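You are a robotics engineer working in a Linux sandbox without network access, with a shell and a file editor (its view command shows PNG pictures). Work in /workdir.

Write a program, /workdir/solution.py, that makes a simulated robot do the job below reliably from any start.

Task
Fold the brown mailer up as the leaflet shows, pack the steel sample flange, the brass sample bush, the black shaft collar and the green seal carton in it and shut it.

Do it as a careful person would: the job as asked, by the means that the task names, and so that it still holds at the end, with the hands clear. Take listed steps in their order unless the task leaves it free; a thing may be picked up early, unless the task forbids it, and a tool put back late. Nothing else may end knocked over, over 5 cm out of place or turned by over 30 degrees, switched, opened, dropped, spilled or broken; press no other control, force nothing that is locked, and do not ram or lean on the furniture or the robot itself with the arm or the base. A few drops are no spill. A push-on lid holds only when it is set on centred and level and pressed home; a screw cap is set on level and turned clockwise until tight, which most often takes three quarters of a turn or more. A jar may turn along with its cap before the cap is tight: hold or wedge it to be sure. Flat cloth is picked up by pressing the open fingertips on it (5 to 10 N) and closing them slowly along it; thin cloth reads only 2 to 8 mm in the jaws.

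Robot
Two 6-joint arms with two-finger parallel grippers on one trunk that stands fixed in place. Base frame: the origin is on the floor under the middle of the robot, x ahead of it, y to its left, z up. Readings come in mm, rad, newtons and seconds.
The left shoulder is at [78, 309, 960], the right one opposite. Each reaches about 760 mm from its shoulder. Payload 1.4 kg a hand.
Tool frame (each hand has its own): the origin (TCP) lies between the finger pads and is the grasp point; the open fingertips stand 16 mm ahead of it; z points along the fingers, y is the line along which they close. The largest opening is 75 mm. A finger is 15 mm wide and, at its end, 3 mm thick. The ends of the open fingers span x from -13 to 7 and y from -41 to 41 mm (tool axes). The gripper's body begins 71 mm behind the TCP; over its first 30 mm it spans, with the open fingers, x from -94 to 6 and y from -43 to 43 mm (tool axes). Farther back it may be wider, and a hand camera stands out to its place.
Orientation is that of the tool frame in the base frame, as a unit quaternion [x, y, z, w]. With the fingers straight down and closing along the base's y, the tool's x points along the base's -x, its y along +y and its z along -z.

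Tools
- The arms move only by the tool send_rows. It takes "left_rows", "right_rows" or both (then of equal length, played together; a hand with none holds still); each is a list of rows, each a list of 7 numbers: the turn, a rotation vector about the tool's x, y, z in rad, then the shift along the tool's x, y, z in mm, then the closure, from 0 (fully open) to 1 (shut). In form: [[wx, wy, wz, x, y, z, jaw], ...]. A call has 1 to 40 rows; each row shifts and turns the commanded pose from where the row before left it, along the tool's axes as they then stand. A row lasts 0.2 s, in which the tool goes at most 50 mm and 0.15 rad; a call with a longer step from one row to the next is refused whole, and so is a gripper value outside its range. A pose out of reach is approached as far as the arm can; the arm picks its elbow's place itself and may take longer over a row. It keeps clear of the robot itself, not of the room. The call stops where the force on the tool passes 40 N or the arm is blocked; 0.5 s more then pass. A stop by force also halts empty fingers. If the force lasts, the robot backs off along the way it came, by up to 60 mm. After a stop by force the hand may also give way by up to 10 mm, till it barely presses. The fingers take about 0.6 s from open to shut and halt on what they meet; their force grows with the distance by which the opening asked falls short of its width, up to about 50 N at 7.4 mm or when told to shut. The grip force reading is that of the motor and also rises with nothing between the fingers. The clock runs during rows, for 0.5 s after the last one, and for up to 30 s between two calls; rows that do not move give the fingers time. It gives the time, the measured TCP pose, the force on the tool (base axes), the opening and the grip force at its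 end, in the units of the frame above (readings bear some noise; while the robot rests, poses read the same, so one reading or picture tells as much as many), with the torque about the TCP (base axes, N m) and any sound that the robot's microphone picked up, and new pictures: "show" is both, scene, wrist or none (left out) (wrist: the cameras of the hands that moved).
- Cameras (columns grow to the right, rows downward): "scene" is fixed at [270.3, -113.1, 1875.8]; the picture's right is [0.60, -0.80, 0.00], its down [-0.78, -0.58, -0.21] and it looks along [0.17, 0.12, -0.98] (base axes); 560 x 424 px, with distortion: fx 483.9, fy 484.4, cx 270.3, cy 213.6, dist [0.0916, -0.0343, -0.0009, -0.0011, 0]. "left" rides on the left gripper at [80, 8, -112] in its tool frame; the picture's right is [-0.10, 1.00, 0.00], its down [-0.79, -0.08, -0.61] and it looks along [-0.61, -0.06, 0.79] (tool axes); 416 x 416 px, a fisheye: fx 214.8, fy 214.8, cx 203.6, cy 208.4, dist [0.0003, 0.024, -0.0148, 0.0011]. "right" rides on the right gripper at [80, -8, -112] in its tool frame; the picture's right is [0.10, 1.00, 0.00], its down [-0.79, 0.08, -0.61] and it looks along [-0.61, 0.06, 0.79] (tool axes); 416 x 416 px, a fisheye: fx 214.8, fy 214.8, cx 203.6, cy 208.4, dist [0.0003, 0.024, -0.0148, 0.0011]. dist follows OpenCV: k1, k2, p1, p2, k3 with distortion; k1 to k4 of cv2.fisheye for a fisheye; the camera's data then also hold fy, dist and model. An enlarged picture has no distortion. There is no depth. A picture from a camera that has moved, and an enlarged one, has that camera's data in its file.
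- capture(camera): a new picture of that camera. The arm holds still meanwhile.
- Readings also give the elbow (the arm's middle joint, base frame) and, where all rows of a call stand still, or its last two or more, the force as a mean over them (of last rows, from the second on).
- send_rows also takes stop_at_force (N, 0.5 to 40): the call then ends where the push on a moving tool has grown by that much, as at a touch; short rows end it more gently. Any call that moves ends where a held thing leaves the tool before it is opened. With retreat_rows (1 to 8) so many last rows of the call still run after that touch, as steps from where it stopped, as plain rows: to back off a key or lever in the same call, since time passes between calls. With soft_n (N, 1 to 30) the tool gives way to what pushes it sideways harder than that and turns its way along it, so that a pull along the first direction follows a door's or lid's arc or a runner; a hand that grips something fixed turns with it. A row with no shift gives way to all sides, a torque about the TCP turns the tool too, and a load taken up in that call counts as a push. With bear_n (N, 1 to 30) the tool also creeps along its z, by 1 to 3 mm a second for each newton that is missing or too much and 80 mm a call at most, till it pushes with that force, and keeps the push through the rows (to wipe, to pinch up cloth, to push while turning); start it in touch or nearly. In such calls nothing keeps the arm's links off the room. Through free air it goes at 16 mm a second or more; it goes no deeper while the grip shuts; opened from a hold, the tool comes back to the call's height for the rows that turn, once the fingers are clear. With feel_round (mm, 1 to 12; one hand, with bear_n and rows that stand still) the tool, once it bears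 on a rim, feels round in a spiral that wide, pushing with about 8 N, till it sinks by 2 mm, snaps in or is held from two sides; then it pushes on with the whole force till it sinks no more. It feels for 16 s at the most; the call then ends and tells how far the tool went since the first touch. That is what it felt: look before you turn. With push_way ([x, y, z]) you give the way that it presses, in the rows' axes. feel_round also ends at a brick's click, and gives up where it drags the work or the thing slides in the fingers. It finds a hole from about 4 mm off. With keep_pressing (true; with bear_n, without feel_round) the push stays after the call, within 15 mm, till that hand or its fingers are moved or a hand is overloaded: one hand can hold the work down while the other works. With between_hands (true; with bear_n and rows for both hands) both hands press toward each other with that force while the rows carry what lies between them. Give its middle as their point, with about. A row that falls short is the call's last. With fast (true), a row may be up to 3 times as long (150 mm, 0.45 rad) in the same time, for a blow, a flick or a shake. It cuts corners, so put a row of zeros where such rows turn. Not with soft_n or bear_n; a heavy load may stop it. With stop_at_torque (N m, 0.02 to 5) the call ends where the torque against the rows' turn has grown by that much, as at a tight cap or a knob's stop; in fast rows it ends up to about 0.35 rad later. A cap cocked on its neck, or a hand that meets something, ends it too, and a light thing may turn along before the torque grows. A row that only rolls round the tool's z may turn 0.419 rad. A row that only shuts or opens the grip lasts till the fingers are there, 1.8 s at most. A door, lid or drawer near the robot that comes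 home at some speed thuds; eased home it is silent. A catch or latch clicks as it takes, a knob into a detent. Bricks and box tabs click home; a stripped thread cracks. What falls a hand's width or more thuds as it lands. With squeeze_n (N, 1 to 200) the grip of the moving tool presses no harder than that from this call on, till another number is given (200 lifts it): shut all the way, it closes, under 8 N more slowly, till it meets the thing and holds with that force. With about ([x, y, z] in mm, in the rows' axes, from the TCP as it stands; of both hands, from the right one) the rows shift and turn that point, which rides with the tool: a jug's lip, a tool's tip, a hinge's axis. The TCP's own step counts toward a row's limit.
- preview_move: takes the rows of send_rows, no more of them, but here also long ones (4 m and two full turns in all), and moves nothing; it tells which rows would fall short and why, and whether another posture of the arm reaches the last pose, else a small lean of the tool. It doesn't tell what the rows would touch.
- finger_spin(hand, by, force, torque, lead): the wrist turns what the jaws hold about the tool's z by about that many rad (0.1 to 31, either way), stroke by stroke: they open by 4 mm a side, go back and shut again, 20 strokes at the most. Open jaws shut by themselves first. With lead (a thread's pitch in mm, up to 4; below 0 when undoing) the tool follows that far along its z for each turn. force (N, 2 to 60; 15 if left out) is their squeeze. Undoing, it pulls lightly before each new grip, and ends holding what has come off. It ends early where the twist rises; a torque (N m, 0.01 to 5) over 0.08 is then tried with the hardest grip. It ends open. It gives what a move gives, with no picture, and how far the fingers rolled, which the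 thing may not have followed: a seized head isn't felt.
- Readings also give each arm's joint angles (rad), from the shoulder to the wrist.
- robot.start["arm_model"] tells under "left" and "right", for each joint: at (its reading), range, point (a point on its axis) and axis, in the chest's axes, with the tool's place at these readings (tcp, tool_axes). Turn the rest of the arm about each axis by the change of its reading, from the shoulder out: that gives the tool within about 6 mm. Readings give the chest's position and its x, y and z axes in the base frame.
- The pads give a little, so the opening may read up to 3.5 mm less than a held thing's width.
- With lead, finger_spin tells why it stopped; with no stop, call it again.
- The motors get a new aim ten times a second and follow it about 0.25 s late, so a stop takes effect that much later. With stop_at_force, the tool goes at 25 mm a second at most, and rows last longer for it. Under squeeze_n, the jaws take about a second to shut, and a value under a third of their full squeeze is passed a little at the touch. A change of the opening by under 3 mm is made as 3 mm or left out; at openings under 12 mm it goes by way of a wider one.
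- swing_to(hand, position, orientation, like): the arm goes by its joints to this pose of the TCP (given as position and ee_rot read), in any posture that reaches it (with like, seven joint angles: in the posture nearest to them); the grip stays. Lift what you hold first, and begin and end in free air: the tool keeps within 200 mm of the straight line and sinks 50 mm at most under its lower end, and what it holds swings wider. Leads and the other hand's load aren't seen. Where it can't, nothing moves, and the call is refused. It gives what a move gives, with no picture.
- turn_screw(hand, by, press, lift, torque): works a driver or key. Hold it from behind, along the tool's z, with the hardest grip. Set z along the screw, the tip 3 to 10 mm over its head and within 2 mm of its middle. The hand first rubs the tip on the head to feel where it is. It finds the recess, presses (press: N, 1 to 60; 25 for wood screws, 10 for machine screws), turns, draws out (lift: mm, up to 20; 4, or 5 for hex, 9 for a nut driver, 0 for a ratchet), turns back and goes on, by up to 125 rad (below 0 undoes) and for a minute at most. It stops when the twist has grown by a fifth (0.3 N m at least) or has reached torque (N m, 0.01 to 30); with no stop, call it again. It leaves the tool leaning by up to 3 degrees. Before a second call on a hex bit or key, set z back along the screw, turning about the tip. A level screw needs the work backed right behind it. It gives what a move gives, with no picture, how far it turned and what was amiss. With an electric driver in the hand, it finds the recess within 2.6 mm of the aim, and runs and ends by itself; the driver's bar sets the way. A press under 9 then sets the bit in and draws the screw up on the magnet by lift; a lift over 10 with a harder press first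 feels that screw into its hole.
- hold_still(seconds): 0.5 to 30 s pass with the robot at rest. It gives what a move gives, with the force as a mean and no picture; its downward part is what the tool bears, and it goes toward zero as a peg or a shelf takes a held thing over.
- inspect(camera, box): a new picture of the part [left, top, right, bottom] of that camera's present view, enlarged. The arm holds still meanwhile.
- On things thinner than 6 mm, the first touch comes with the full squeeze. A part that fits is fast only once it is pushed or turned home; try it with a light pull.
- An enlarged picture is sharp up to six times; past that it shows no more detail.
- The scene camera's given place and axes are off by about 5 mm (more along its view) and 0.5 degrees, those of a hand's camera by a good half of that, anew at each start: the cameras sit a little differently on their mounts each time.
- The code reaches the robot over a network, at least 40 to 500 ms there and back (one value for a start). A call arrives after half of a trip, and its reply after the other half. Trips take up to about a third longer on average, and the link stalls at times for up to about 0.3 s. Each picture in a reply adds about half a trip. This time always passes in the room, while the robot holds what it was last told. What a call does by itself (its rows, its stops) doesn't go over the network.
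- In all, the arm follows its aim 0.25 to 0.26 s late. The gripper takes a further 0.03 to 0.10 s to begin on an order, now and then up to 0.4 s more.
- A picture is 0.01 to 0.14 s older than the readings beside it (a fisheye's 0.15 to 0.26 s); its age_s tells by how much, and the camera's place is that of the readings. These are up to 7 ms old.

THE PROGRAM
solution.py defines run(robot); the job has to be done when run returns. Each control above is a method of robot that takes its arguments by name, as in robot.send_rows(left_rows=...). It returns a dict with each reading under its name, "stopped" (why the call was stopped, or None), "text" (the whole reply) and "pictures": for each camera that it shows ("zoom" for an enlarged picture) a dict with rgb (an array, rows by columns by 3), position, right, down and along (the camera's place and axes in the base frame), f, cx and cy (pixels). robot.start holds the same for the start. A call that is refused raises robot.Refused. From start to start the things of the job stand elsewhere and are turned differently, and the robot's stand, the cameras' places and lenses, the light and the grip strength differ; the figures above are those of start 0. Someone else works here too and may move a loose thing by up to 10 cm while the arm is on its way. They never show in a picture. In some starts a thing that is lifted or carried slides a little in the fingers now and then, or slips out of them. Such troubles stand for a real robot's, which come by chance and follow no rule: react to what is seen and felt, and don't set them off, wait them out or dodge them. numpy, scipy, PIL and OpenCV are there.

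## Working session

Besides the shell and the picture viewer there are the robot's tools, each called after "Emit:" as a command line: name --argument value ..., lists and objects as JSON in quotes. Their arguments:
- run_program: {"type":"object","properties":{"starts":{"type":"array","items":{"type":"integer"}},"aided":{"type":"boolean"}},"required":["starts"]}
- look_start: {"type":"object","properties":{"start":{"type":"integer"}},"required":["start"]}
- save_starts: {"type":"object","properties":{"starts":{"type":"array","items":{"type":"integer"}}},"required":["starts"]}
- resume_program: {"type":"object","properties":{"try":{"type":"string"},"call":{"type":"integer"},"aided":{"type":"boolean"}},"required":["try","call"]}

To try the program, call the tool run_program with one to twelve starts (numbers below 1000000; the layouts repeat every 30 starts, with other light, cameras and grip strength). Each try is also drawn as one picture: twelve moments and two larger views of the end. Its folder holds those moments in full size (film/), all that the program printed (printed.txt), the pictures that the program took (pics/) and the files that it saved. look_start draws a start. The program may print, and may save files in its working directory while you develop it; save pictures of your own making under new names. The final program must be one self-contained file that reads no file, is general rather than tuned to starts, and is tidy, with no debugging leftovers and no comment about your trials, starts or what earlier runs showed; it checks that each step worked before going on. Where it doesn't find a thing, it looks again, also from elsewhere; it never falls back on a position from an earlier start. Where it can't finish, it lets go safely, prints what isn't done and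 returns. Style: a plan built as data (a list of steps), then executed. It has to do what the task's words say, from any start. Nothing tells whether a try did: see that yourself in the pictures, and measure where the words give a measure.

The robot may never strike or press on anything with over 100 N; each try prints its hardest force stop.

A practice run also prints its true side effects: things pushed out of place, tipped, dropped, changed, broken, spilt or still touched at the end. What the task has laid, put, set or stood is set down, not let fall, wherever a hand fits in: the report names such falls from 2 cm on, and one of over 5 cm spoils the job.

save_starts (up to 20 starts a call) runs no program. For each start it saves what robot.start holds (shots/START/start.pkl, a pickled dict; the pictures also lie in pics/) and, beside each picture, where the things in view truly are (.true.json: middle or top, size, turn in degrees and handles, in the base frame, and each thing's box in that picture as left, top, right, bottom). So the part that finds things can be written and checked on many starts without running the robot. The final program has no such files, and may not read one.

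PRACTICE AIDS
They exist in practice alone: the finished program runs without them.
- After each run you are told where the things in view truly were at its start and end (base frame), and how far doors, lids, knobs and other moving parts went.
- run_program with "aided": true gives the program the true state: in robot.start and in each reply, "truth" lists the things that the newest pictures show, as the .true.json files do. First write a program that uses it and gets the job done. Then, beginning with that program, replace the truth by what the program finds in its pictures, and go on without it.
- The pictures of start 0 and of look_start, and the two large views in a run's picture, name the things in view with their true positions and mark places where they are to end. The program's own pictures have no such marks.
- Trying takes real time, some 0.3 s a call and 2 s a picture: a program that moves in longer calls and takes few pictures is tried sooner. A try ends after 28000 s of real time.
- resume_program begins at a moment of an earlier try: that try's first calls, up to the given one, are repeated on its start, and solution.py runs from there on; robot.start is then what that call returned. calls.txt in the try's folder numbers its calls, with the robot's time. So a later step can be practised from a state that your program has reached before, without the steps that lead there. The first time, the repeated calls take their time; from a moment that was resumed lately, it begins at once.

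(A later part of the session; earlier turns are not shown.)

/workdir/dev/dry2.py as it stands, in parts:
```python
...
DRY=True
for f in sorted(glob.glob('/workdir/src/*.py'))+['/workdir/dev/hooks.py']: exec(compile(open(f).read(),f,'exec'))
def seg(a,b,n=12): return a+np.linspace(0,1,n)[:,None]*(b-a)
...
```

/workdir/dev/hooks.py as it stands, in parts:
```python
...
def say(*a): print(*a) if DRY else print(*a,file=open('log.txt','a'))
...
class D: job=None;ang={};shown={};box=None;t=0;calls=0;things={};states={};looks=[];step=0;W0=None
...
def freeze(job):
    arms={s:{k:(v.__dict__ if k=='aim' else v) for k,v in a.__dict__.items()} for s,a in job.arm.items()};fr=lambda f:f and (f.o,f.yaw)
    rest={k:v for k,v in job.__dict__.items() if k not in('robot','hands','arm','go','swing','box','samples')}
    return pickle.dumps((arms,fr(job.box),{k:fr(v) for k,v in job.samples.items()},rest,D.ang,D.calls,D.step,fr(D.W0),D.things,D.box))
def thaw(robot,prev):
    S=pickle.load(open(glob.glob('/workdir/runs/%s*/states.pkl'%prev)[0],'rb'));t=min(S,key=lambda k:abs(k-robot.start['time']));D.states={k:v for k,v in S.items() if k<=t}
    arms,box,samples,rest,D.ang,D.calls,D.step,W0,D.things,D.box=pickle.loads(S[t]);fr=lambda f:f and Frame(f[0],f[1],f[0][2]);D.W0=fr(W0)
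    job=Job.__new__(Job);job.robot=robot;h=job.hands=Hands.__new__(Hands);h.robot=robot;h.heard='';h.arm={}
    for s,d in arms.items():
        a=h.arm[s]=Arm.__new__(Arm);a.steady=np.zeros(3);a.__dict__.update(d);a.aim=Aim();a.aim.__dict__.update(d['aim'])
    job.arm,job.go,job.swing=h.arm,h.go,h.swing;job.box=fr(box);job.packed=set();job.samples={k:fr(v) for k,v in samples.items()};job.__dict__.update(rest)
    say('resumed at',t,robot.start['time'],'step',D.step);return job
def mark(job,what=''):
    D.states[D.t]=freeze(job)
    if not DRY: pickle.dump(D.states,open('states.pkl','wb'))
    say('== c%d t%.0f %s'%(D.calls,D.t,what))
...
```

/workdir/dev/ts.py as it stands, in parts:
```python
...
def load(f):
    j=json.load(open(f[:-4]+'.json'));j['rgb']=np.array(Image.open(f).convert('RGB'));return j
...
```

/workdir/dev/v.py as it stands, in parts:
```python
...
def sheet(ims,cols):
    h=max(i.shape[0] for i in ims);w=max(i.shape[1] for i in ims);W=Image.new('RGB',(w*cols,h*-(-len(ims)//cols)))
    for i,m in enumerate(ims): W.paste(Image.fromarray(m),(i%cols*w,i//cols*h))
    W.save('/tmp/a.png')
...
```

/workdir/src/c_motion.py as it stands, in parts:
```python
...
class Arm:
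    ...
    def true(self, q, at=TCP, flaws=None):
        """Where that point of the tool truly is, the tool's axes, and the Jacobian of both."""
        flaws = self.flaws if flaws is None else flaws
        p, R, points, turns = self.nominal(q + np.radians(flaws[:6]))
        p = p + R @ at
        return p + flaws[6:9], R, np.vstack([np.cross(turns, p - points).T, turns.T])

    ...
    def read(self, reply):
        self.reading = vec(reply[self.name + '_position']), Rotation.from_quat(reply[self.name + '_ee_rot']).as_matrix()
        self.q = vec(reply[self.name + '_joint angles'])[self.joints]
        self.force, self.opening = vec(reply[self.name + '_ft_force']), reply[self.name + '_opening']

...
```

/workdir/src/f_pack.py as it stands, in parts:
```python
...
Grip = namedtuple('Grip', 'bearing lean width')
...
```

```bash
cd /workdir; cat src/f_pack.py src/g_shut.py
```

```text
# ---------------------------------------------------------------- the samples

# The hand that takes a sample, its place in the mailer, and the lean with which the hand fits between wall and lid.
Slot = namedtuple('Slot', 'side u v lean')
SLOTS = {FLANGE: Slot(-1, -38, -15, 25), BUSH: Slot(-1, -23, 29, 49), COLLAR: Slot(1, 28, 28, 49), CARTON: Slot(1, 22, -15, 25)}
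PAD, ANY_LEAN, CARTON_WIDTH = vec(0, 0, 11), (10, 20, 30, 40, 47), 38
Grip = namedtuple('Grip', 'bearing lean width')


def leaning(bearing, lean):
    """Tool axes with the camera at that bearing, and the fingers leaning away from it."""
    return rot(Z, bearing) @ rot(Y, lean) @ axes(-Z, X)


def lookouts(s):
    return [aside(s)] + [Aim(vec(x, -s * y, TABLE + 235), WORLD.hand(lean, 0, 180), 75) for x, y, lean in (
        (480, 230, 40), (340, 300, 12), (470, 480, 35), (470, 90, 40))]


def find_sample(job, name):
    """Looks for a sample from one place after another, and notes its neighbour too."""
    s = SLOTS[name].side
    for aim in lookouts(s):
        job.swing({s: aim})
        found = find_samples(job.hands.picture(s))
        job.samples.update({n: place for n, (place, _) in found.items() if SLOTS[n].side == s and n not in job.packed})
        if name in found:
            return
    raise Trouble('the %s is not found' % name)


def room_round(job, name, q, width):
    """How far the open hand stays, in that posture, from the other samples, the mailer, the robot and the leaflet."""
    arm, half = job.arm[SLOTS[name].side], min(41, width / 2 + 17)
    hand = vec([(x, side * y, z) for side in (1, -1) for x, y, z in (
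        (6, half, 16), (-6, half, 16), (-23, half + 3, -5), (8, half + 3, -10), (-42, 44, -26), (-92, 44, -50),
        (-92, 44, -95), (12, 44, -55), (92, 20, -100), (-44, 40, -190))])
    p, R, _ = arm.true(q)
    wrist = p + R @ (-44, 0, -166)
    motor = wrist + 120 * unit(arm.nominal(q)[2][4] + arm.flaws[6:9] - wrist)
    points = np.vstack([p + hand @ R.T, motor])
    gaps = [points[:, 0].min() - 195, max(620, p[0] + 45) - (points[:, 0] - .2 * (points[:, 2] - TABLE)).max()]
    for other, place in job.samples.items():
        if other != name and other not in job.packed:
            u, v, z = place.local(points).T
            gaps.append(np.maximum(np.hypot(u, v) - SAMPLES[other].radius, z - 22).min())
    if job.folds.get('back', 0) > 45:
        gaps.append((np.abs(job.box.local(points)) - (135, 60, 215)).max(1).min())
    return min(gaps)


def choose_grip(job, name, to_pack):
    """The grip with which the hand best reaches a sample, or None. For packing it must also suit the sample's slot."""
    s, place, sample = SLOTS[name].side, job.samples[name], SAMPLES[name]
    arm, p, options = job.arm[s], place.point(0, 0, sample.grip_height), []
    for lean in [SLOTS[name].lean] if to_pack else ANY_LEAN:
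        for turn in range(90, 450, 15 if name != CARTON else 180 if to_pack else 90):
            width = CARTON_WIDTH if name == CARTON and turn % 180 == 0 else sample.grip_width
            R, swing = leaning(place.yaw + turn, lean), s * wrap(place.yaw + turn - 180)
            if -85 < swing < 140:
                q, miss, tilt = map(vec, zip(*[arm.solve(p + Z * up, R, PAD) for up in (0, 80)]))
                slack, room = arm.slack(q), room_round(job, name, q[0], width)
                if (miss + tilt).max() < 1 and slack > .14 and room > 0:
                    merit = min(room, 20) + 30 * min(slack, .4) - abs(swing - 15) / 20 - abs(lean - 25) / 10 + width / 2
                    options.append((merit, Grip(180 + s * swing, lean, width)))
    return max(options)[1] if options else None


def lower(job, s, p, above, short=8, **options):
    """Takes the pads down to p by way of p + above, making good the miss that is read there."""
    arm = job.arm[s]
    job.go({s: Aim(p + above, at=PAD)}, 15, hold=1, **options)
    job.go({s: Aim(p + .8 * np.clip(arm.aim.p - arm.place(), -8, 8), at=PAD)}, 9, hold=1, **options)
    if arm.place()[2] > p[2] + short:
        job.go({s: Aim(p + above + Z * 55, at=PAD)}, **options)
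        raise Trouble('something is under the hand')
    if arm.place()[2] > p[2] + 6:
        job.go({s: Aim(arm.place(), at=PAD)}, **options)


def is_held(job, name):
    return abs(job.arm[SLOTS[name].side].opening + 1 - job.grip.width) < 5


def check_grip(job, name):
    job.holds[SLOTS[name].side] = name if is_held(job, name) else None
    if not is_held(job, name):
        raise Trouble('the %s is not in the fingers' % name)


def pick(job, name, to_pack):
    """Takes a sample from the table, after a last look from just above it."""
    s, height = SLOTS[name].side, SAMPLES[name].grip_height
    for _ in range(4):
        grip, place = choose_grip(job, name, to_pack), job.samples[name]
        if grip is None:
            raise Trouble('the %s cannot be reached' % name)
        job.swing({s: Aim(place.point(0, 0, height + 75), leaning(grip.bearing, grip.lean), min(75, grip.width + 26), at=PAD)})
        found = find_samples(job.hands.picture(s))
        if name not in found:
            find_sample(job, name)
            continue
        seen = job.samples[name] = found[name][0]
        turn = wrap(2 * (seen.yaw - place.yaw)) / 2 * (name == CARTON)
        if norm(seen.o - place.o) < 15 and abs(turn) < 12:
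            job.go({s: Aim(seen.point(0, 0, 60), leaning(grip.bearing + turn, grip.lean), at=PAD)})
            lower(job, s, seen.point(0, 0, height), Z * 26)
            job.go({s: Aim(opening=0, at=PAD)}, hold=6, squeeze_n=14 if name == CARTON else 30)
            job.grip = grip
            check_grip(job, name)
            return job.go({s: Aim(job.arm[s].aim.p + Z * 35, at=PAD)}, 15, carrying=True)
    raise Trouble('the %s does not keep its place' % name)


def set_down(job, name, p, above=Z * 26, short=12):
    """Stands the held sample there and opens just enough to leave it."""
    s = SLOTS[name].side
    check_grip(job, name)
    lower(job, s, p + Z * (SAMPLES[name].grip_height - 1.5), above, short, carrying=True)
    check_grip(job, name)
    job.go({s: Aim(opening=job.grip.width + 8, at=PAD)}, hold=2, squeeze_n=200)
    job.holds[s] = None


def put_aside(job, name):
    """Puts the held sample where it is out of the way and easy to reach."""
    s = SLOTS[name].side
    aim, crosswise = job.arm[s].aim, job.grip.width != SAMPLES[name].grip_width
    R = leaning(180 + s * (50 if crosswise else 25), job.grip.lean)
    others = [place.o for other, place in job.samples.items() if other != name and other not in job.packed]
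    spot = max((vec(x, -s * 460, TABLE) for x in (475, 388, 560)),
               key=lambda p: min([85] + [norm(p - o) for o in others]) - 9 * job.arm[s].solve(p + Z * 48, R, PAD)[2])
    job.go({s: Aim(vec(*spot[:2], max(aim.p[2], TABLE + 48)), R, at=PAD)}, 25, carrying=True)
    set_down(job, name, spot)
    job.go({s: Aim(job.arm[s].aim.p + Z * 70, at=PAD)})
    job.samples[name] = Frame(spot, s * 50 if crosswise else 90 + s * 25)


def set_aside(job, name):
    pick(job, name, False)
    put_aside(job, name)


def clear_side(job, s):
    """Moves this side's samples out of reach of the blank and of the hands that will fold it."""
    names = [name for name in SAMPLES if SLOTS[name].side == s]
    outline = job.box.point(np.vstack([edges[0] for edges in EDGES.values()]))
    clear = max(350, (-s * outline[:, 1]).max() + 15)
    job.swing({-s: aside(-s)}, hold=0)
    for name in names:
        find_sample(job, name)
    for name in sorted(names, key=lambda n: choose_grip(job, n, False) is None):
        if -s * job.samples[name].o[1] < clear + SAMPLES[name].radius:
            set_aside(job, name)


def pack(job, name):
    """Takes a sample over the side wall and stands it in its place, coming from in front of the lid."""
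    s, u, v, lean = SLOTS[name]
    job.free_hands()
    job.look({'lid': job.folds['lid']})
    job.swing({-s: view(-s, y=s * 90)}, hold=0)
    find_sample(job, name)
    if (np.abs(job.box.local(job.samples[name].o)[:2]) < (85, 50)).all():
        return job.packed.add(name)
    if choose_grip(job, name, True) is None:
        set_aside(job, name)
    pick(job, name, True)
    box, R, slant = job.box, leaning(job.box.yaw - 90, lean), job.box.way(0, -lean / 5, 25)
    job.go({s: [Aim(box.point(s * 200, -10, 52), R, at=PAD), Aim(box.point(s * 165, -10, 92), at=PAD),
                Aim(box.point(u, v - lean / 2.5, 92), at=PAD)]}, 25, hold=1, carrying=True)
    job.look({'lid': job.folds['lid']})
    set_down(job, name, job.box.point(u, v, 3), slant, 24)
    job.packed.add(name)
    p = job.arm[s].aim.p
    job.go({s: [Aim(p + slant, at=PAD), Aim(p + 2 * slant + Z * 40, at=PAD)]}, 15)
    job.go({s: Aim(box.point(s * 110, -20, 150), at=PAD)})
    job.stand_back(s)

# ---------------------------------------------------------------- wings, flap and lid

def crease_wing(job, s):
    """Takes a wing in the fingers and turns it about its crease."""
    name = SIDE[s] + ' wing'

    def grip(wing, lid, back=0., **aim):
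        return astride(job.box, name, (s * 114, 166), {**job.folds, name: wing, 'lid': lid}, 50, back, **aim)
    wing, lid = job.folds.get(name, 0), job.folds['lid']
    job.swing({s: grip(wing, lid, 70, opening=45)})
    job.go({s: grip(wing, lid)}, 20)
    pinch(job, s, 'wing')
    job.go({s: [grip(a, -3) for a in np.linspace(wing + 10, 95, 8)]}, 10, hold=2)
    job.go({s: [grip(a, 0) for a in (75, 55)]}, 10)
    job.let_go(s)
    job.stand_back(s)
    job.look({name: 48, 'lid': 0})
    job.need(name, 30)


def fold_wing(job, s):
    """Pushes a wing round with one finger and pinches it to the lid, so that it springs back to square."""
    name = SIDE[s] + ' wing'
    hold_front(job, -s)
    if job.folds.get(name, 0) < 30:
        crease_wing(job, s)
    box, begin = job.box, job.folds[name]
    R = box.hand(-s * 62, 0, 90 - s * 90)

    def spot(a, opening, off=0., push=0.):
        p, turned = on_panel(name, (s * 112, 146, -np.interp(a, (0, 90, 150), (4, 2, 0)) - off), {**job.folds, name: a})
        way = box.way(turned[:, 2])
        return Aim(box.point(p), R, opening, way * push, finger(R, -box.way(Y), opening)), way
    near = spot(begin, 60, 12)[0]
    job.swing({s: Aim(near.p + box.way(s * 65, 5, 35), R, 60, at=near.at)})
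    job.go({s: near}, 20)
    job.sweep(s, [(*spot(a, 60), min(2.4 * (a - begin), crease_moment(90, a)) / 28)
                  for a in np.linspace(begin + 8, 135, 10)], 2, brace=.5)
    job.go({s: [spot(138, 32, push=4)[0], spot(152, 18, push=2)[0], spot(165, 8)[0]], -s: job.brace(-s, Z)}, 4, hold=5)
    job.go({s: [spot(150, 25)[0], spot(130, 45)[0], spot(110, 60)[0], spot(90, 60, 5)[0], spot(88, 60, 60)[0]]}, 12)
    job.stand_back(s)
    job.look({name: 90, 'lid': job.folds['lid']})
    job.need(name, 84)
    job.folds[name] = 94


def flap_grip(box, lid, flap, back=0., **aim):
    return astride(box, 'flap', (50, 239), {'back': 89, 'lid': lid, 'flap': flap}, 45, back, **aim)


def fold_flap(job):
    """Takes the flap in the fingers and creases it, but no more than need be: its spring is to hold the lid shut."""
    job.free_hands()
    job.look({'lid': job.folds['lid']})
    box, lid, flap = job.box, job.folds['lid'], job.folds['flap']
    job.swing({1: flap_grip(box, lid, flap, 60, opening=45), -1: view(-1, y=60)})
    job.go({1: flap_grip(box, lid, flap)}, 15)
    pinch(job, 1, 'flap')
    job.go({1: [flap_grip(box, -a / 10, a, force=-Z * 4) for a in np.linspace(flap, 80, 7)[1:]]}, 8, hold=3)
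    job.go({1: [flap_grip(box, -2, 60), flap_grip(box, 0, 40)]}, 8)
    job.let_go(1)
    job.stand_back(1)
    job.look({'flap': 38, 'lid': 0})
    job.need('flap', 26)


def lid_press(job, lid, push=0., off=0.):
    """The shut left hand on the lid, near its crease."""
    p, R = on_panel('lid', (-45, 150, -3 - off), {'back': 90, 'lid': lid})
    return Aim(job.box.point(p), job.box.hand(32, -18, 180), 0, job.box.way(R[:, 2]) * push)


def flap_push(job, lid, flap, press=None, off=0.):
    """The shut right hand bends the flap and steers the lid by it, while the left may press on the lid."""
    p, R = on_panel('flap', (0, 247, -2.5 - off), {'back': 90, 'lid': lid, 'flap': flap})
    push = np.clip(4.3 * (flap - job.folds['flap']), 0, crease_moment(155, flap)) / 38
    spring = crease_moment(164, lid) * np.clip((lid - job.folds['lid']) / (13 + .7 * abs(job.folds['lid'])), 0, 1)
    drag = np.clip((spring - 40 * (press or 0) - push * (38 + 100 * cosd(flap))) / (100 * sind(flap)), -.7 * push, .7 * push)
    hand = job.box.hand(-20, np.interp(lid + flap, (60, 170), (10, 30)), 0)
    return Push(Aim(job.box.point(p), hand, 0, job.box.way(R[:, 1]) * drag), job.box.way(R[:, 2]), push,
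                None if press is None else lid_press(job, lid, press))


def shut_lid(job):
    """The right hand steers the flap in behind the front wall; the left bears against it and presses the lid home."""
    job.free_hands()
    job.look({'lid': job.folds['lid'], 'flap': job.folds['flap']})
    box, lid, flap = job.box, job.folds['lid'], job.folds['flap']
    job.swing({1: flap_push(job, lid, flap, off=35).aim, -1: Aim(box.point(-150, 30, 150), box.hand(32, -10, 180), 0)})
    job.go({1: flap_push(job, lid, flap, off=8).aim}, 15)
    job.sweep(1, [flap_push(job, *angles) for angles in np.linspace((lid + 6, flap + 4), (36, 70), 6)], 3, 8, settle=0)
    job.go({-1: lid_press(job, 36, off=22)}, 20)
    job.go({-1: lid_press(job, 36, off=2)}, 6)
    job.sweep(1, [flap_push(job, *stage) for stage in (
        (40, 81, 3), (44, 91, 6), (48, 100, 8), (50, 106, 9), (51, 110, 9), (52, 110, 9), (56, 110, 9), (60, 110, 9),
        (65, 108, 9))], 1, 4, settle=0)
    p = job.arm[1].place()
    job.go({-1: lid_press(job, 70, 9), 1: [Aim(p), Aim(p + box.way(0, -12, 6))]}, 6)
    job.go({1: Aim(p + box.way(90, -20, 70), box.hand(-25, 10, 0))}, 15)
    job.go({-1: [lid_press(job, a, n) for a, n in ((77, 11), (84, 13), (91, 16))]}, 4, hold=10)
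    job.go({-1: [Aim(job.arm[-1].place(), force=-Z * 2), lid_press(job, 88, off=40)]}, 8)
    job.stand_back(1, -1)
    job.look({'lid': 88, 'flap': 90})
    job.need('lid', 80)
```

```bash
cd /workdir; cat src/b_vision.py; cat runs/056_start18/log.txt; ls runs/056_start18 runs/056_start18/pics | head -50
```

```text
# ---------------------------------------------------------------- seeing

def project(cam, points):
    d = vec(points) - cam['position']
    x, y, z = d @ cam['right'], d @ cam['down'], d @ cam['along']
    if cam.get('model') == 'fisheye':
        r = np.hypot(x, y) + 1e-9
        t = np.minimum(np.arctan2(r, z), 1.6)
        gain = t * np.polyval([*cam['dist'][::-1], 1], t * t) / r
        x, y = x * gain, y * gain
    else:
        x, y = x / np.maximum(z, 1), y / np.maximum(z, 1)
        if cam.get('model') == 'radial':
            k1, k2, p1, p2, _ = cam['dist']
            r2 = np.minimum(x * x + y * y, 2)
            gain = 1 + k1 * r2 + k2 * r2 * r2
            x, y = x * gain + 2 * p1 * x * y + p2 * (r2 + 2 * x * x), y * gain + p1 * (r2 + 2 * y * y) + 2 * p2 * x * y
    return np.stack([x * cam['f'] + cam['cx'], y * cam.get('fy', cam['f']) + cam['cy']], -1)


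def moved_camera(cam, shift, R):
    turned = {k: R @ cam[k] for k in ('right', 'down', 'along', 'axes') if k in cam}
    return {**cam, **turned, 'position': cam['position'] + shift}


def with_colours(picture):
    """The picture, rid of its colour cast, with maps of what is card (+1) and what is table (-1)."""
    rgb = cv2.GaussianBlur(picture['rgb'].astype(np.float32), (0, 0), .7) + 6
    warmth = np.log(rgb[..., 0] / rgb[..., 2])
    brown = (warmth > .15) & (warmth < .8) & (rgb[..., 0] > 110)
    if brown.sum() > 1500:
        rgb[..., 2] *= np.exp(np.clip(np.median(warmth[brown]) - .42, -.25, .25))
        warmth = np.log(rgb[..., 0] / rgb[..., 2])
    card = (warmth > .2) & (rgb[..., 0] > 45)
    table = (warmth < -.3) & (rgb[..., 2] > 60) | (warmth < .02) & (rgb[..., 2] > 115)
    cam = {k: vec(v) if k in ('position', 'right', 'down', 'along') else v for k, v in picture.items()}
    return {**cam, 'smooth': rgb, 'warmth': warmth, 'red less blue': rgb[..., 0] - rgb[..., 2],
            'sign': card.astype(np.float32) - table}


def edge_samples(outline):
    """A ring of points round a panel, and points with tangents along its plain edges."""
    ring, points, tangents = [], [], []
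    for a, b in zip(outline, np.roll(outline, -1, 0)):
        n = max(1, int(norm(b - a) / 5))
        ring += [a + (b - a) * t for t in np.arange(5) / 5]
        points += [a + (b - a) * (i + .5) / n for i in range(n)]
        tangents += [unit(b - a)] * n
    ring, points, tangents = [np.c_[x, np.zeros(len(x))] for x in (ring, points, tangents)]
    u, v = np.abs(points[:, 0]), points[:, 1]
    notch, tab = (u < 14) & (v < -108), (u > 212) & (np.abs(v) < 13)
    return ring, points[~notch & ~tab], tangents[~notch & ~tab]


EDGES = {name: edge_samples(panel.outline) for name, panel in PANELS.items()}


def card_mask(cam, box, folds, scale=1):
    """The pixels that the mailer covers."""
    mask = np.zeros(np.multiply(cam['rgb'].shape[:2], scale), np.uint8)
    for name, (R, t) in folded(folds).items():
        faces = [project(cam, box.point((EDGES[name][0] + z * Z) @ R.T + t)) for z in (0, 3)]
        a, b = [np.round(((np.clip(f, -3000, 3000) + .5) * scale - .5) * 8).astype(np.int32) for f in faces]
        for polygon in (a, b, *np.stack([a, np.roll(a, 1, 0), np.roll(b, 1, 0), b], 1)):
            cv2.fillPoly(mask, [polygon], 1, shift=3)
    return mask


def agreement(cam, box, folds):
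    """Brown less blue pixels under the mailer: greatest where the model is right."""
    return float(cam['sign'][card_mask(cam, box, folds) > 0].sum())


def silhouette(cam, box, folds):
    """Panel, point of the blank, pixel and outward normal along the mailer's outline in the picture."""
    mask, rows = card_mask(cam, box, folds, 3), []
    for name, (R, t) in folded(folds).items():
        for z in (0, 3):
            points = EDGES[name][1] + z * Z
            pixel = project(cam, box.point(points @ R.T + t))
            along = project(cam, box.point((points + EDGES[name][2]) @ R.T + t)) - pixel
            normal = along[:, ::-1] * (1, -1) / (np.linalg.norm(along, axis=1, keepdims=True) + 1e-9)
            rows += [(np.full(len(points), name, 'U16'), points, pixel, s * normal) for s in (1, -1)]
    names, points, pixel, normal = [np.concatenate(x) for x in zip(*rows)]

    def covered(d):
        return map_coordinates(mask, ((pixel + normal * d + .5) * 3 - .5).T[::-1], order=0, cval=2)
    keep = (covered(.7) == 0) & (covered(3) == 0) & (covered(-.7) == 1)
    return names[keep], points[keep], pixel[keep], normal[keep]


def find_edges(cam, pixel, normal, reach):
    """How far along each normal the nearest step from card to table lies; infinite where there is none."""
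    t = np.arange(-reach - 3, reach + 3.1, .5)
    where = (pixel[:, None] + normal[:, None] * t[:, None]).transpose(2, 0, 1)[::-1]
    sign, level = [map_coordinates(cam[k], where, order=1) for k in ('sign', 'red less blue')]
    middle = (level[:, :-11] + level[:, 11:]) / 2
    a, b = level[:, 5:-6] - middle, level[:, 6:-5] - middle
    step = (sign[:, :-11] > .5) & (sign[:, 11:] < -.5) & (a > 0) & (b <= 0)
    s = np.where(step, t[5:-6] + .5 * a / np.maximum(a - b, 1e-6), np.inf)
    return s[np.arange(len(s)), np.abs(s).argmin(1)]


Fit = namedtuple('Fit', 'cams box folds change cover edges')


def fit_outline(cams, box, folds, box_spread, fold_spread, cam_spread, reaches):
    """Adjusts the mailer's place, its creases and the cameras, each within its spread, to the outline seen."""
    names = list(fold_spread)
    first = 3 + len(names)
    loads = [1 + cam.get('load', 0) / 8 for cam in cams]
    spread = np.r_[box_spread[0], box_spread, list(fold_spread.values()), np.outer(loads, np.repeat(cam_spread, 3)).ravel()]
    x = np.zeros(len(spread))

    def model(x):
        views = [moved_camera(c, e[:3], turn_by(np.radians(e[3:]))) for c, e in zip(cams, x[first:].reshape(-1, 6))]
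        bent = {n: folds.get(n, 0) + d for n, d in zip(names, x[3:])}
        return views, Frame(box.o[:2] + x[:2], box.yaw + x[2]), {**folds, **bent}

    def misses(x):
        views, place, bent = model(x)
        placed, out = folded(bent), []
        for cam, (groups, points, goal, normal) in zip(views, seen):
            where = np.zeros_like(points)
            for name, group in groups.items():
                where[group] = points[group] @ placed[name][0].T + placed[name][1]
            out.append(((project(cam, place.point(where)) - goal) * normal).sum(1))
        return np.concatenate(out)

    for reach in reaches:
        views, place, bent = model(x)
        seen = []
        for cam in views:
            panel, points, pixel, normal = silhouette(cam, place, bent)
            s = find_edges(cam, pixel, normal, reach)
            ok = np.isfinite(s)
            seen.append(({n: panel[ok] == n for n in set(panel[ok])}, points[ok],
                         pixel[ok] + normal[ok] * s[ok, None], normal[ok]))
        miss = misses(x)
        slope = np.stack([(misses(x + .05 * e) - miss) / .05 for e in np.eye(len(x))], 1)
        d = np.zeros(len(x))
        for _ in range(6):
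            weight = .25 / ((reach / 5) ** 2 + (miss + slope @ d) ** 2)
            info = slope.T @ (slope * weight[:, None]) + np.diag(spread ** -2.)
            d = -np.linalg.solve(info, slope.T @ (weight * miss) + x / spread ** 2)
        x += d
    return Fit(*model(x), x, np.linalg.inv(info), int((np.abs(misses(x)) < 1).sum()))


def fit_mailer(cams, box, folds, doubtful, slip):
    """Fits the mailer's place and creases, first searching widely for the angles of the doubtful ones."""
    spread = {name: 12 if name in doubtful else 4 for name in folds}
    fit = fit_outline(cams, box, folds, (slip, slip / 3), spread, (1, .2), (slip + 6, slip, 5))
    box, folds = fit.box, fit.folds
    for name in doubtful:
        angles = folds[name] + np.arange(-100, 61, 10)
        folds[name] = max(angles[angles > -15], key=lambda a: sum(
            agreement(cam, box, {**folds, name: a}) for cam in fit.cams) - 2 * abs(a - folds[name]))
    return fit_outline(cams, box, folds, (5, 2), spread, (1, .2), (9, 5, 3, 3))


def aimed_at_blank(cam, box):
    """The camera turned so that the flat blank falls roughly where the picture has it."""
    mask = card_mask(cam, box, {}).astype(np.float32)
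    pattern = 2 * mask - cv2.dilate(mask, np.ones((15, 15)))
    score = cv2.matchTemplate(np.pad(cam['sign'], 45), pattern, cv2.TM_CCORR)
    dx, dy = np.subtract(cv2.minMaxLoc(score)[3], 45) / cam['f']
    return moved_camera(cam, 0, turn_by(cam['right'] * dy - cam['down'] * dx))


def find_blank(cams):
    """Searches the whole table for the flat blank."""
    cell = 4
    xs, ys = np.meshgrid(np.arange(-40, 920, cell), np.arange(-560, 560, cell))
    ground = np.stack([xs, ys, np.full(xs.shape, TABLE + 3)], -1)
    plan = sum(cv2.remap(c['sign'], project(c, ground).astype(np.float32), None, cv2.INTER_LINEAR) for c in cams)
    best = (-np.inf,)
    for yaw in range(-180, 180, 4):
        mask = np.zeros((141, 141), np.float32)
        for panel in PANELS.values():
            cv2.fillPoly(mask, [np.round(panel.outline @ rot(Z, yaw)[:2, :2].T / cell + 70).astype(np.int32)], 1)
        score = cv2.matchTemplate(plan, 2 * mask - cv2.dilate(mask, np.ones((11, 11))), cv2.TM_CCORR)
        _, top, _, (i, j) = cv2.minMaxLoc(score)
        best = max(best, (top, xs[j + 70, i + 70], ys[j + 70, i + 70], yaw))
    return Frame(best[1:3], best[3])


def better_place(cams, box, folds):
    """A place within 14 cm where the mailer, so folded, would cover clearly more brown and less blue; or None."""
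    points = np.vstack([(.85 * EDGES[name][0][::2] + .15 * EDGES[name][0].mean(0)) @ R.T + t
                        for name, (R, t) in folded(folds).items()])
    shifts = vec([(x, y, 0) for x in range(-140, 141, 10) for y in range(-140, 141, 10)])
    options = []
    for turn in range(-32, 33, 8):
        where = Frame(box.o, box.yaw + turn).point(points) + shifts[:, None]
        score = np.mean([cv2.remap(c['sign'], project(c, where).astype(np.float32), None, cv2.INTER_NEAREST)
                         for c in cams], (0, 2))
        options += [Frame(box.o + shifts[i], box.yaw + turn) for i in score.argsort()[-4:]]
    covered = [sum(agreement(cam, place, folds) for cam in cams) for place in options + [box]]
    return options[int(np.argmax(covered[:-1]))] if max(covered) > 1.1 * covered[-1] + 100 else None


def ring(radius, z):
    return [(radius * cosd(a), radius * sind(a), z) for a in range(0, 360, 15)]


FLANGE, BUSH, COLLAR, CARTON = 'steel sample flange', 'brass sample bush', 'black shaft collar', 'green seal carton'
Sample = namedtuple('Sample', 'radius grip_width grip_height shape')
SAMPLES = {FLANGE: Sample(24, 30, 15, vec(ring(24, 0) + ring(24, 6) + ring(15, 19))),
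           BUSH: Sample(17, 34, 13.5, vec(ring(17, 0) + ring(17, 20))),
           COLLAR: Sample(20, 40, 12.5, vec(ring(20, 0) + ring(20, 18))),
           CARTON: Sample(32, 56, 13, vec([(u, v, z) for u in (-28, 28) for v in (-19, 19) for z in (0, 19)]))}


def ground_point(cam, pixel, z):
    """The point at height z that a pixel shows."""
    p = vec(*cam['position'][:2], z) + cam['along'] * (1, 1, 0) * 100
    for _ in range(12):
        here = project(cam, p)
        step = np.linalg.lstsq((project(cam, p + np.eye(3)[:2]) - here).T, pixel - here, rcond=None)[0]
        p[:2] += step * min(1, 150 / (norm(step) + 1e-9))
    return p


def name_by_colour(colours, table):
    hue = np.log(colours[:, [0, 2]] / colours[:, [1]])
    if np.mean((hue[:, 0] < -.25) & (hue[:, 1] < -.18)) > .1:
        return CARTON
    if np.mean((hue[:, 0] > -.05) & (hue[:, 1] < -.55)) > .25:
        return BUSH
    return COLLAR if np.percentile(colours[:, 1], 75) < .7 * table[1] else FLANGE


def rim_of(points):
    """Evenly spread points round the convex hull of some pixels, with their outward normals."""
    hull = cv2.convexHull(points.astype(np.float32))[:, 0]
    side = np.roll(hull, -1, 0) - hull
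    length = np.linalg.norm(side, axis=1) + 1e-9
    along = (np.arange(48) + .5) / 48 * length.sum()
    i = np.searchsorted(np.cumsum(length), along)
    way = side[i] / length[i, None]
    return hull[i] + way * (along - np.cumsum(length)[i] + length[i])[:, None], way[:, ::-1] * (1, -1)


def fit_sample(cam, name, place, blob):
    """Slides a sample's shape onto a blob, then onto the edges. Gives its place and the share of its rim that fits."""
    x = vec(*place.o[:2], place.yaw)

    def pixels(x):
        return project(cam, Frame(x[:2], x[2]).point(SAMPLES[name].shape))
    for reach in (24, 15, 9, 6, 3, 2, 2):
        rim, normal = rim_of(pixels(x))
        extent = (pixels(x) @ normal.T).max(0)
        miss, seen = extent - (blob @ normal.T).max(0), True
        if reach < 6:
            t = np.arange(-reach - 1, reach + 1.1, .25)
            where = (rim[:, None] + normal[:, None] * t[:, None]).transpose(2, 0, 1)[::-1]
            colour = np.stack([map_coordinates(cam['smooth'][..., k], where, order=1) for k in range(3)], -1)
            odd = np.minimum(np.linalg.norm(colour - colour[:, -1:], axis=2), 110)
            step = odd[:, :-8] - odd[:, 8:]
            miss, seen = -t[4:-4][step.argmax(1)], step.max(1) > 14
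        slope = np.stack([((pixels(x + .3 * e) @ normal.T).max(0) - extent) / .3 for e in np.eye(3)], 1)
        slope = np.c_[slope, np.ones(len(slope))]
        d = np.zeros(4)
        for _ in range(5):
            weight = seen / (1 + ((miss + slope @ d) / (reach / 3)) ** 2)
            d = -np.linalg.solve(slope.T @ (slope * weight[:, None]) + np.diag([.02, .02, .002, 5]), slope.T @ (weight * miss))
        x += np.clip(d[:3], -25, 25) * (1, 1, name == CARTON)
    return Frame(x[:2], wrap(2 * x[2]) / 2), float(np.mean(seen & (np.abs(miss + slope @ d) < 1.2)))


def find_samples(cam):
    """The samples that a hand's picture shows, by name: place, and share of the rim that fits."""
    rgb, card, found = cam['smooth'], cam['sign'] > 0, {}
    ahead = rgb[:190][cam['sign'][:190] < 0]
    if len(ahead) < 500:
        return found
    table = np.median(ahead, 0)
    blue = (np.ptp(np.log(rgb / table), axis=2) < .2) & (rgb[..., 2] > .5 * table[2])
    weight = cv2.blur(blue.astype(np.float32), (61, 61))[..., None] + 1e-3
    shade = np.log(rgb * weight / (cv2.blur(rgb * blue[..., None], (61, 61)) + 1e-3 * table))
    other = (np.ptp(shade, axis=2) > .22) | (shade[..., 2] < -.6) | (shade[..., 0] > .3)
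    if card.sum() > 5000:
        hue = np.log(rgb[..., [0, 2]] / rgb[..., [1]])
        other &= np.linalg.norm(hue - np.median(hue[card], 0), axis=2) > .17
    disc = cv2.getStructuringElement(cv2.MORPH_ELLIPSE, (5, 5))
    solid = cv2.morphologyEx(other.astype(np.uint8), cv2.MORPH_OPEN, disc)
    for contour in cv2.findContours(solid, cv2.RETR_LIST, cv2.CHAIN_APPROX_NONE)[0]:
        if not 40 < -cv2.contourArea(contour, True) < 9000:
            continue
        inside = cv2.fillConvexPoly(np.zeros_like(solid), cv2.convexHull(contour), 1)
        around = cv2.dilate(inside, np.ones((9, 9))) > cv2.dilate(inside, np.ones((3, 3)))
        centre = ground_point(cam, (contour[:, 0].min(0) + contour[:, 0].max(0)) / 2, TABLE + 10)
        in_range = 240 < centre[0] < 850 and abs(centre[1]) < 620 and norm(centre - cam['position']) < 480
        if not in_range or np.mean((~other | card)[around]) < .6:
            continue
        name = name_by_colour(rgb[inside > 0], table)
        for yaw in range(0, 180, 45) if name == CARTON else (0,):
            place, fits = fit_sample(cam, name, Frame(centre, yaw), contour[:, 0])
            if fits > found.get(name, (None, .66))[1]:
                found[name] = place, fits
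    return found
== c0 t0 0 find the mailer
c1 @342,-94,-82,0
== c3 t4 1 calibrate the right hand
c4 R 41,82,93 e1,-0,2 F-0,-3,0
c6 R 14,29,99 e-1,1,1 F-1,1,-1
c8 R -31,35,126 e0,2,-0 F1,-1,0
c10 R -9,104,129 e-1,0,1 F2,-3,-0
c12 R -2,73,82 e0,2,-1 F-1,1,-1
c14 R 68,31,136 e-0,0,2 F-2,0,-2
c16 R 64,103,147 e-1,1,0 F0,-3,-1
c18 R -63,60,102 e-0,-0,-2 F-3,4,-0
   learn [ -0.1  -0.    0.8   1.4   0.5  -0.2 -10.4 -13.4   0.2  -4.2   2.3   3.2   0.1  -0.2  -0. ] [0.8 0.2 1.  1.5 0.5 0.7 0.4 1.8]
   learn [ -0.   -0.1   0.8   1.5   0.5  -0.2 -10.5 -13.7  -0.1  -4.3   2.2   3.4   0.1  -0.2  -0. ] [0.8 0.2 1.  1.4 0.6 0.8 0.5 1.7]
== c21 t37 2 calibrate the left hand
c22 L -153,102,87 e-2,1,-5 F-1,-0,1
c26 L -110,101,144 e-1,-0,-1 F1,2,-1
c30 L -78,51,86 e-1,1,2 F1,-1,-1
c33 L -114,75,132 e0,-1,1 F-0,-2,0
c35 L -201,55,119 e-0,0,0 F1,1,-1
c37 L -117,76,150 e-2,2,-1 F-0,-1,0
   learn [ -1.   -0.1   0.4   6.3  -1.9  -0.6   5.8 -12.1  -5.8  -0.7   0.9   4.1  -0.1  -0.1  -0. ] [0.7 0.4 1.2 0.8 1.1 0.1 0.5 0.2]
   learn [ -1.1  -0.2   0.5   6.2  -1.9  -0.6   5.8 -12.2  -6.   -0.8   0.7   4.1  -0.1  -0.1  -0. ] [1.  0.4 1.1 0.8 1.2 0.1 0.5 0.2]
== c40 t81 3 clear the right of the table
== c49 t90 4 clear the left of the table
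c59 L -323,-11,90 e0,1,-0 F0,1,0 op56
c61 L -322,-18,58 e-1,-0,-2 F-1,0,1 op56
c62 L -322,-19,39 e-1,-1,-2 F0,1,-0 op56
c63 L -321,-17,15 e-2,-1,-2 F-1,-0,0 op56
c64 L -322,-18,14 e-2,-1,-3 F-2,-1,2 op46
TROUBLE Trouble('the steel sample flange is not in the fingers')
runs/056_start18:
calls.txt
film
film.png
log.txt
pics
printed.txt
solution.py
states.pkl

runs/056_start18/pics:
000_left.json
000_left.png
000_right.json
000_right.png
000_scene.json
000_scene.png
003_scene.json
003_scene.png
006_right.json
006_right.png
008_right.json
008_right.png
011_right.json
011_right.png
013_right.json
013_right.png
016_right.json
016_right.png
018_right.json
018_right.png
021_right.json
021_right.png
023_right.json
023_right.png
026_scene.json
026_scene.png
029_left.json
029_left.png
031_left.json
031_left.png
034_left.json
034_left.png
036_left.json
036_left.png
039_left.json
039_left.png
043_left.json
043_left.png
045_left.json
```

```bash
cd /workdir; python3 - <<'E'
import re
s=open('dev/hooks.py').read()
s=s.replace("'box','samples')}\n","'box','samples')}\n    rest['grip']=rest.get('grip') and tuple(rest['grip'])\n")
s=s.replace("job.__dict__.update(rest)\n","job.__dict__.update(rest);job.grip=rest.get('grip') and Grip(*rest['grip'])\n")
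s=s.replace("    D.states[D.t]=freeze(job)\n","    try: D.states[D.t]=freeze(job)\n    except Exception as e: say('freeze failed',repr(e))\n")
open('dev/hooks.py','w').write(s)
E
ls runs/056_start18/pics | grep png | tail -8; cat runs/056_start18/printed.txt | tail -5; cat dev/v.py; cat shots/18/pics/000_scene.true.json | python3 -c "
import json,sys
for x in json.load(sys.stdin):
    if 'sample' in x['name'] or 'collar' in x['name']: print(x)" ; for s in 0 5 11 24 27; do echo; echo $s; sed -n '/3 clear/,$p' runs/056_start$s/log.txt; done
```

```text
055_right.png
058_right.png
060_right.png
064_left.png
066_left.png
068_left.png
071_left.png
074_left.png
                  ~~~~~~^^^^^
  File "solution.py", line 1646, in freeze
    return pickle.dumps((arms,fr(job.box),{k:fr(v) for k,v in job.samples.items()},rest,D.ang,D.calls,D.step,fr(D.W0),D.things,D.box))
           ~~~~~~~~~~~~^^^^^^^^^^^^^^^^^^^^^^^^^^^^^^^^^^^^^^^^^^^^^^^^^^^^^^^^^^^^^^^^^^^^^^^^^^^^^^^^^^^^^^^^^^^^^^^^^^^^^^^^^^^^^^^
_pickle.PicklingError: Can't pickle <class '<run_path>.Grip'>: import of module '<run_path>' failed
import sys,json,glob,pickle,time
from PIL import Image
for f in sorted(glob.glob('/workdir/src/*.py')): exec(open(f).read())
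np.set_printoptions(precision=1,suppress=True,linewidth=200)
def n3(v): return ','.join('%.0f'%x for x in v)
def start(s): return pickle.load(open(f'/workdir/shots/{s}/start.pkl','rb')),json.load(open(f'/workdir/shots/{s}/pics/000_scene.true.json'))['things']
def true_mf(truth):
    m=[x for x in truth if x['name']=='brown mailer'][0];return Frame(m['centre'],m['yaw'])
def overlay(cam,box,folds,S=2):
    im=cv2.resize(cam['rgb'],None,fx=S,fy=S,interpolation=cv2.INTER_CUBIC)
    for c in silhouette(cam,box,folds)[2]: cv2.circle(im,tuple(np.round((c+.5)*S-.5).astype(int).tolist()),1,(255,0,0),-1)
    return im
def sheet(ims,cols):
    h=max(i.shape[0] for i in ims);w=max(i.shape[1] for i in ims);W=Image.new('RGB',(w*cols,h*-(-len(ims)//cols)))
    for i,m in enumerate(ims): W.paste(Image.fromarray(m),(i%cols*w,i//cols*h))
    W.save('/tmp/a.png')
def looks(run): return pickle.load(open(glob.glob(f'/workdir/runs/{run}*/looks.pkl')[0],'rb'))
def relook(L,**kw):
    c,cams,before,doubt,ang,tb,res=L;job=Job.__new__(Job);job.box=Frame(*before[:2]);job.folds=dict(before[2]);cs=dict(zip((1,-1),map(with_colours,cams)))
    class H: picture=staticmethod(lambda s:cs[s])
    job.hands=H;out=job.look(doubt,**kw);return job,out

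0
== c43 t93 3 clear the right of the table
c49 R -147,-155,89 e-0,0,1 F-2,2,1
c51 R -143,-158,59 e-0,0,-1 F-0,1,0
c52 R -141,-159,40 e2,-1,1 F0,-0,1
c53 R -143,-157,13 e1,-0,1 F-1,1,1
c54 R -143,-157,12 e2,-0,-1 F1,2,1 op55
c55 R -143,-156,48 e1,1,1 F2,-1,-2 op55 [carton 559,-296,46 tilt 1]
c56 R -327,-198,48 e1,-0,0 F0,-2,-2 op55 [carton 474,-463,46 tilt 1]
c57 R -327,-199,39 e0,-0,1 F1,-0,0 op55 [carton 473,-463,36 tilt 1]
c58 R -328,-198,12 e-0,-0,1 F-1,0,1 op55 [carton 473,-463,10 tilt 1]
c59 R -328,-198,11 e-0,-0,1 F0,0,-0 op64
c60 R -327,-198,80 e-0,0,-0 F1,-1,-1 op64 [carton 472,-462,9]

5
== c39 t84 3 clear the right of the table
c45 R 324,111,85 e-0,-1,-2 F-0,-3,1 op66
c47 R 325,111,59 e2,-1,-1 F-0,-1,1 op66
c48 R 323,112,38 e0,-0,-0 F1,1,1 op66
c49 R 323,112,12 e1,-1,-1 F0,-1,0 op66
c50 R 324,111,11 e1,-1,-2 F-0,-1,2 op39 [collar 420,-308,9]
c51 R 325,109,45 e2,-3,-2 F-0,1,-4 op39 [collar 419,-308,44 tilt 1]
c52 R 478,117,44 e1,-3,-4 F-2,-1,-1 op39 [collar 392,-458,42 tilt 1]
c53 R 478,116,33 e0,-4,-4 F0,-0,-1 op39 [collar 393,-458,31 tilt 1]
c54 R 477,122,11 e-0,-2,-3 F-0,-2,-2 op39 [collar 397,-458,9 tilt 1]
c55 R 476,124,12 e-0,-0,-2 F-1,-2,0 op48
c56 R 477,126,85 e0,2,1 F0,-1,-1 op48
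c57 R 263,215,90 e-2,1,2 F0,-1,2
c59 R 261,212,60 e-1,-1,0 F1,-1,2
c60 R 261,213,40 e-1,0,1 F0,1,1
c61 R 263,213,12 e0,0,-0 F-1,-0,2
c62 R 263,214,12 e-0,1,-0 F-0,-0,2 op57 [carton 535,-272,10]
c63 R 263,214,47 e-0,1,0 F-0,-1,-1 op57 [carton 535,-272,46]
c64 R 440,287,48 e1,-1,0 F0,-3,0 op57 [carton 566,-458,46 tilt 1]
c65 R 439,289,37 e1,1,-0 F0,1,-0 op57 [carton 568,-458,35]
c66 R 439,289,13 e1,1,2 F1,1,-0 op57 [carton 568,-457,10 tilt 1]
c67 R 436,288,12 e-1,0,0 F0,-1,0 op64
c68 R 436,289,84 e-2,1,2 F1,1,-0 op64 [carton 566,-455,9]

11
== c39 t74 3 clear the right of the table
c45 R 303,19,89 e-0,0,1 F-2,-3,0 op64
c47 R 304,20,61 e1,0,1 F3,2,0 op64
c48 R 304,19,41 e0,-0,2 F1,-0,2 op64
c49 R 304,19,12 e1,-0,1 F1,-1,1 op64
c50 R 303,20,12 e-0,1,1 F-0,-1,1 op38
c51 R 302,19,42 e-1,-1,-4 F1,-0,-1 op38 [carton 668,-376,40]
c52 R 316,-102,48 e0,1,0 F0,-0,0 op38 [carton 579,-457,47 tilt 1]
c53 R 315,-103,37 e-0,1,-1 F-0,1,-0 op38 [carton 579,-457,35 tilt 1]
c54 R 315,-104,13 e-0,1,0 F-1,0,-0 op38 [carton 578,-457,11 tilt 1]
c55 R 315,-104,11 e-1,1,-2 F-2,-1,0 op46 [carton 577,-457,9]
c56 R 315,-104,82 e-1,1,-0 F-3,-1,-0 op46

24
== c42 t88 3 clear the right of the table
c48 R 295,163,91 e1,4,3 F-1,-3,-0
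c50 R 298,163,57 e-0,-1,-3 F2,5,-1
c51 R 298,165,41 e0,1,2 F1,2,-0
c52 R 299,164,13 e1,1,2 F0,1,1
c53 R 298,164,11 e-0,1,-0 F0,1,2 op57
c54 R 297,163,43 e-1,-1,-3 F-1,-2,-1 op57 [carton 635,-343,42]
c55 R 412,111,44 e0,-1,-4 F0,3,-1 op57 [carton 583,-457,43 tilt 1]
c56 R 414,113,38 e2,1,0 F-1,-1,-0 op57 [carton 586,-459,37]
c57 R 412,110,12 e1,-1,1 F1,1,-0 op57 [carton 582,-457,11]
c58 R 412,109,11 e1,-2,-0 F-0,0,0 op64 [carton 582,-457,9]
c59 R 412,112,81 e1,1,-0 F0,0,-1 op64

27
== c42 t84 3 clear the right of the table
c48 R -351,-95,86 e-0,0,-1 F0,1,0 op66
c50 R -351,-91,59 e1,1,-1 F-1,1,1 op66
c51 R -351,-90,37 e1,1,-1 F-0,-1,0 op66
c52 R -353,-91,12 e-1,2,-2 F1,0,0 op66
c53 R -353,-91,11 e-1,2,-2 F1,1,1 op38
c54 R -353,-92,48 e-1,1,-1 F0,0,-3 op38 [collar 336,-334,46]
c55 R -389,-260,45 e1,5,-4 F-0,4,-1 op38 [collar 473,-436,43 tilt 1]
c56 R -389,-263,33 e1,3,-4 F1,-1,-1 op38 [collar 475,-437,31 tilt 1]
c57 R -389,-266,12 e1,1,-2 F0,1,-0 op38 [collar 478,-439,9]
c58 R -390,-267,12 e0,0,-2 F0,2,0 op48
c59 R -390,-268,86 e0,-0,2 F0,-0,-1 op48
c60 R -260,-278,90 e0,-1,2 F0,-4,-1 op64
c62 R -262,-278,62 e-1,-1,2 F1,-3,0 op64
c63 R -262,-277,40 e-1,0,1 F-0,-1,0 op64
c64 R -261,-277,13 e-1,-0,1 F0,1,1 op64
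c65 R -261,-278,12 e-1,-1,-1 F0,0,1 op38 [carton 541,-328,10]
c66 R -260,-278,48 e-0,-1,1 F0,0,-1 op38 [carton 541,-328,47]
c67 R -354,-343,51 e-0,-0,3 F0,4,0 op38 [carton 559,-437,49]
c68 R -355,-341,35 e-1,1,-2 F0,-1,-0 op38 [carton 558,-437,33]
c69 R -353,-343,12 e-0,0,-1 F-1,-1,-1 op38 [carton 560,-437,11]
c70 R -353,-342,11 e-0,1,-3 F-0,3,1 op46 [carton 560,-437,9]
c71 R -352,-344,84 e1,0,1 F-1,0,-2 op46Traceback (most recent call last):
  File "<string>", line 4, in <module>
    if 'sample' in x['name'] or 'collar' in x['name']: print(x)
                   ~^^^^^^^^
TypeError: string indices must be integers, not 'str'
```

```bash
cd /workdir; python3 -c "
import json
for x in json.load(open('shots/18/pics/000_scene.true.json'))['things']:
    if 'sample' in x['name'] or 'collar' in x['name']: print(x)"; python3 - <<'E'
exec(open('/workdir/dev/v.py').read())
ims=[np.array(Image.open(f'/workdir/runs/056_start18/pics/{n}_left.png').convert('RGB').resize((624,624))) for n in ('071','074')]
ims.append(np.array(Image.open(sorted(glob.glob('/workdir/runs/056_start18/film/*'))[-1]).convert('RGB')))
print(sorted(glob.glob('/workdir/runs/056_start18/film/*')))
sheet(ims,3)
E
tail -12 runs/056_start18/calls.txt | cut -c1-200
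```

```text
{'name': 'steel sample flange', 'centre': [280.0, 221.0, 729.0], 'size': [48.0, 48.0, 19.0], 'yaw': 166.0, 'tilt': 0, 'foot_top_z': [720.0, 739.0], 'box': [125, 210, 148, 231]}
{'name': 'brass sample bush', 'centre': [354.0, 233.0, 730.0], 'size': [34.0, 34.0, 20.0], 'yaw': -38.0, 'tilt': 0, 'foot_top_z': [720.0, 740.0], 'box': [149, 187, 166, 204]}
{'name': 'black shaft collar', 'centre': [445.0, -372.0, 729.0], 'size': [40.0, 40.0, 18.0], 'yaw': 124.0, 'tilt': 0, 'foot_top_z': [720.0, 738.0], 'box': [386, 340, 409, 363]}
['/workdir/runs/056_start18/film/00_0s.png', '/workdir/runs/056_start18/film/01_9s.png', '/workdir/runs/056_start18/film/02_16s.png', '/workdir/runs/056_start18/film/03_30s.png', '/workdir/runs/056_start18/film/04_37s.png', '/workdir/runs/056_start18/film/05_54s.png', '/workdir/runs/056_start18/film/06_63s.png', '/workdir/runs/056_start18/film/07_77s.png', '/workdir/runs/056_start18/film/08_88s.png', '/workdir/runs/056_start18/film/09_100s.png', '/workdir/runs/056_start18/film/10_106s.png', '/workdir/runs/056_start18/film/11_112s.png']
53 95.5 s send_rows
54 95.6 s capture
55 97.9 s send_rows
56 98.0 s capture
57 99.7 s send_rows
58 99.8 s capture
59 105.5 s send_rows
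60 105.6 s capture
61 106.7 s send_rows
62 107.9 s send_rows
63 109.3 s send_rows
64 111.7 s send_rows
```

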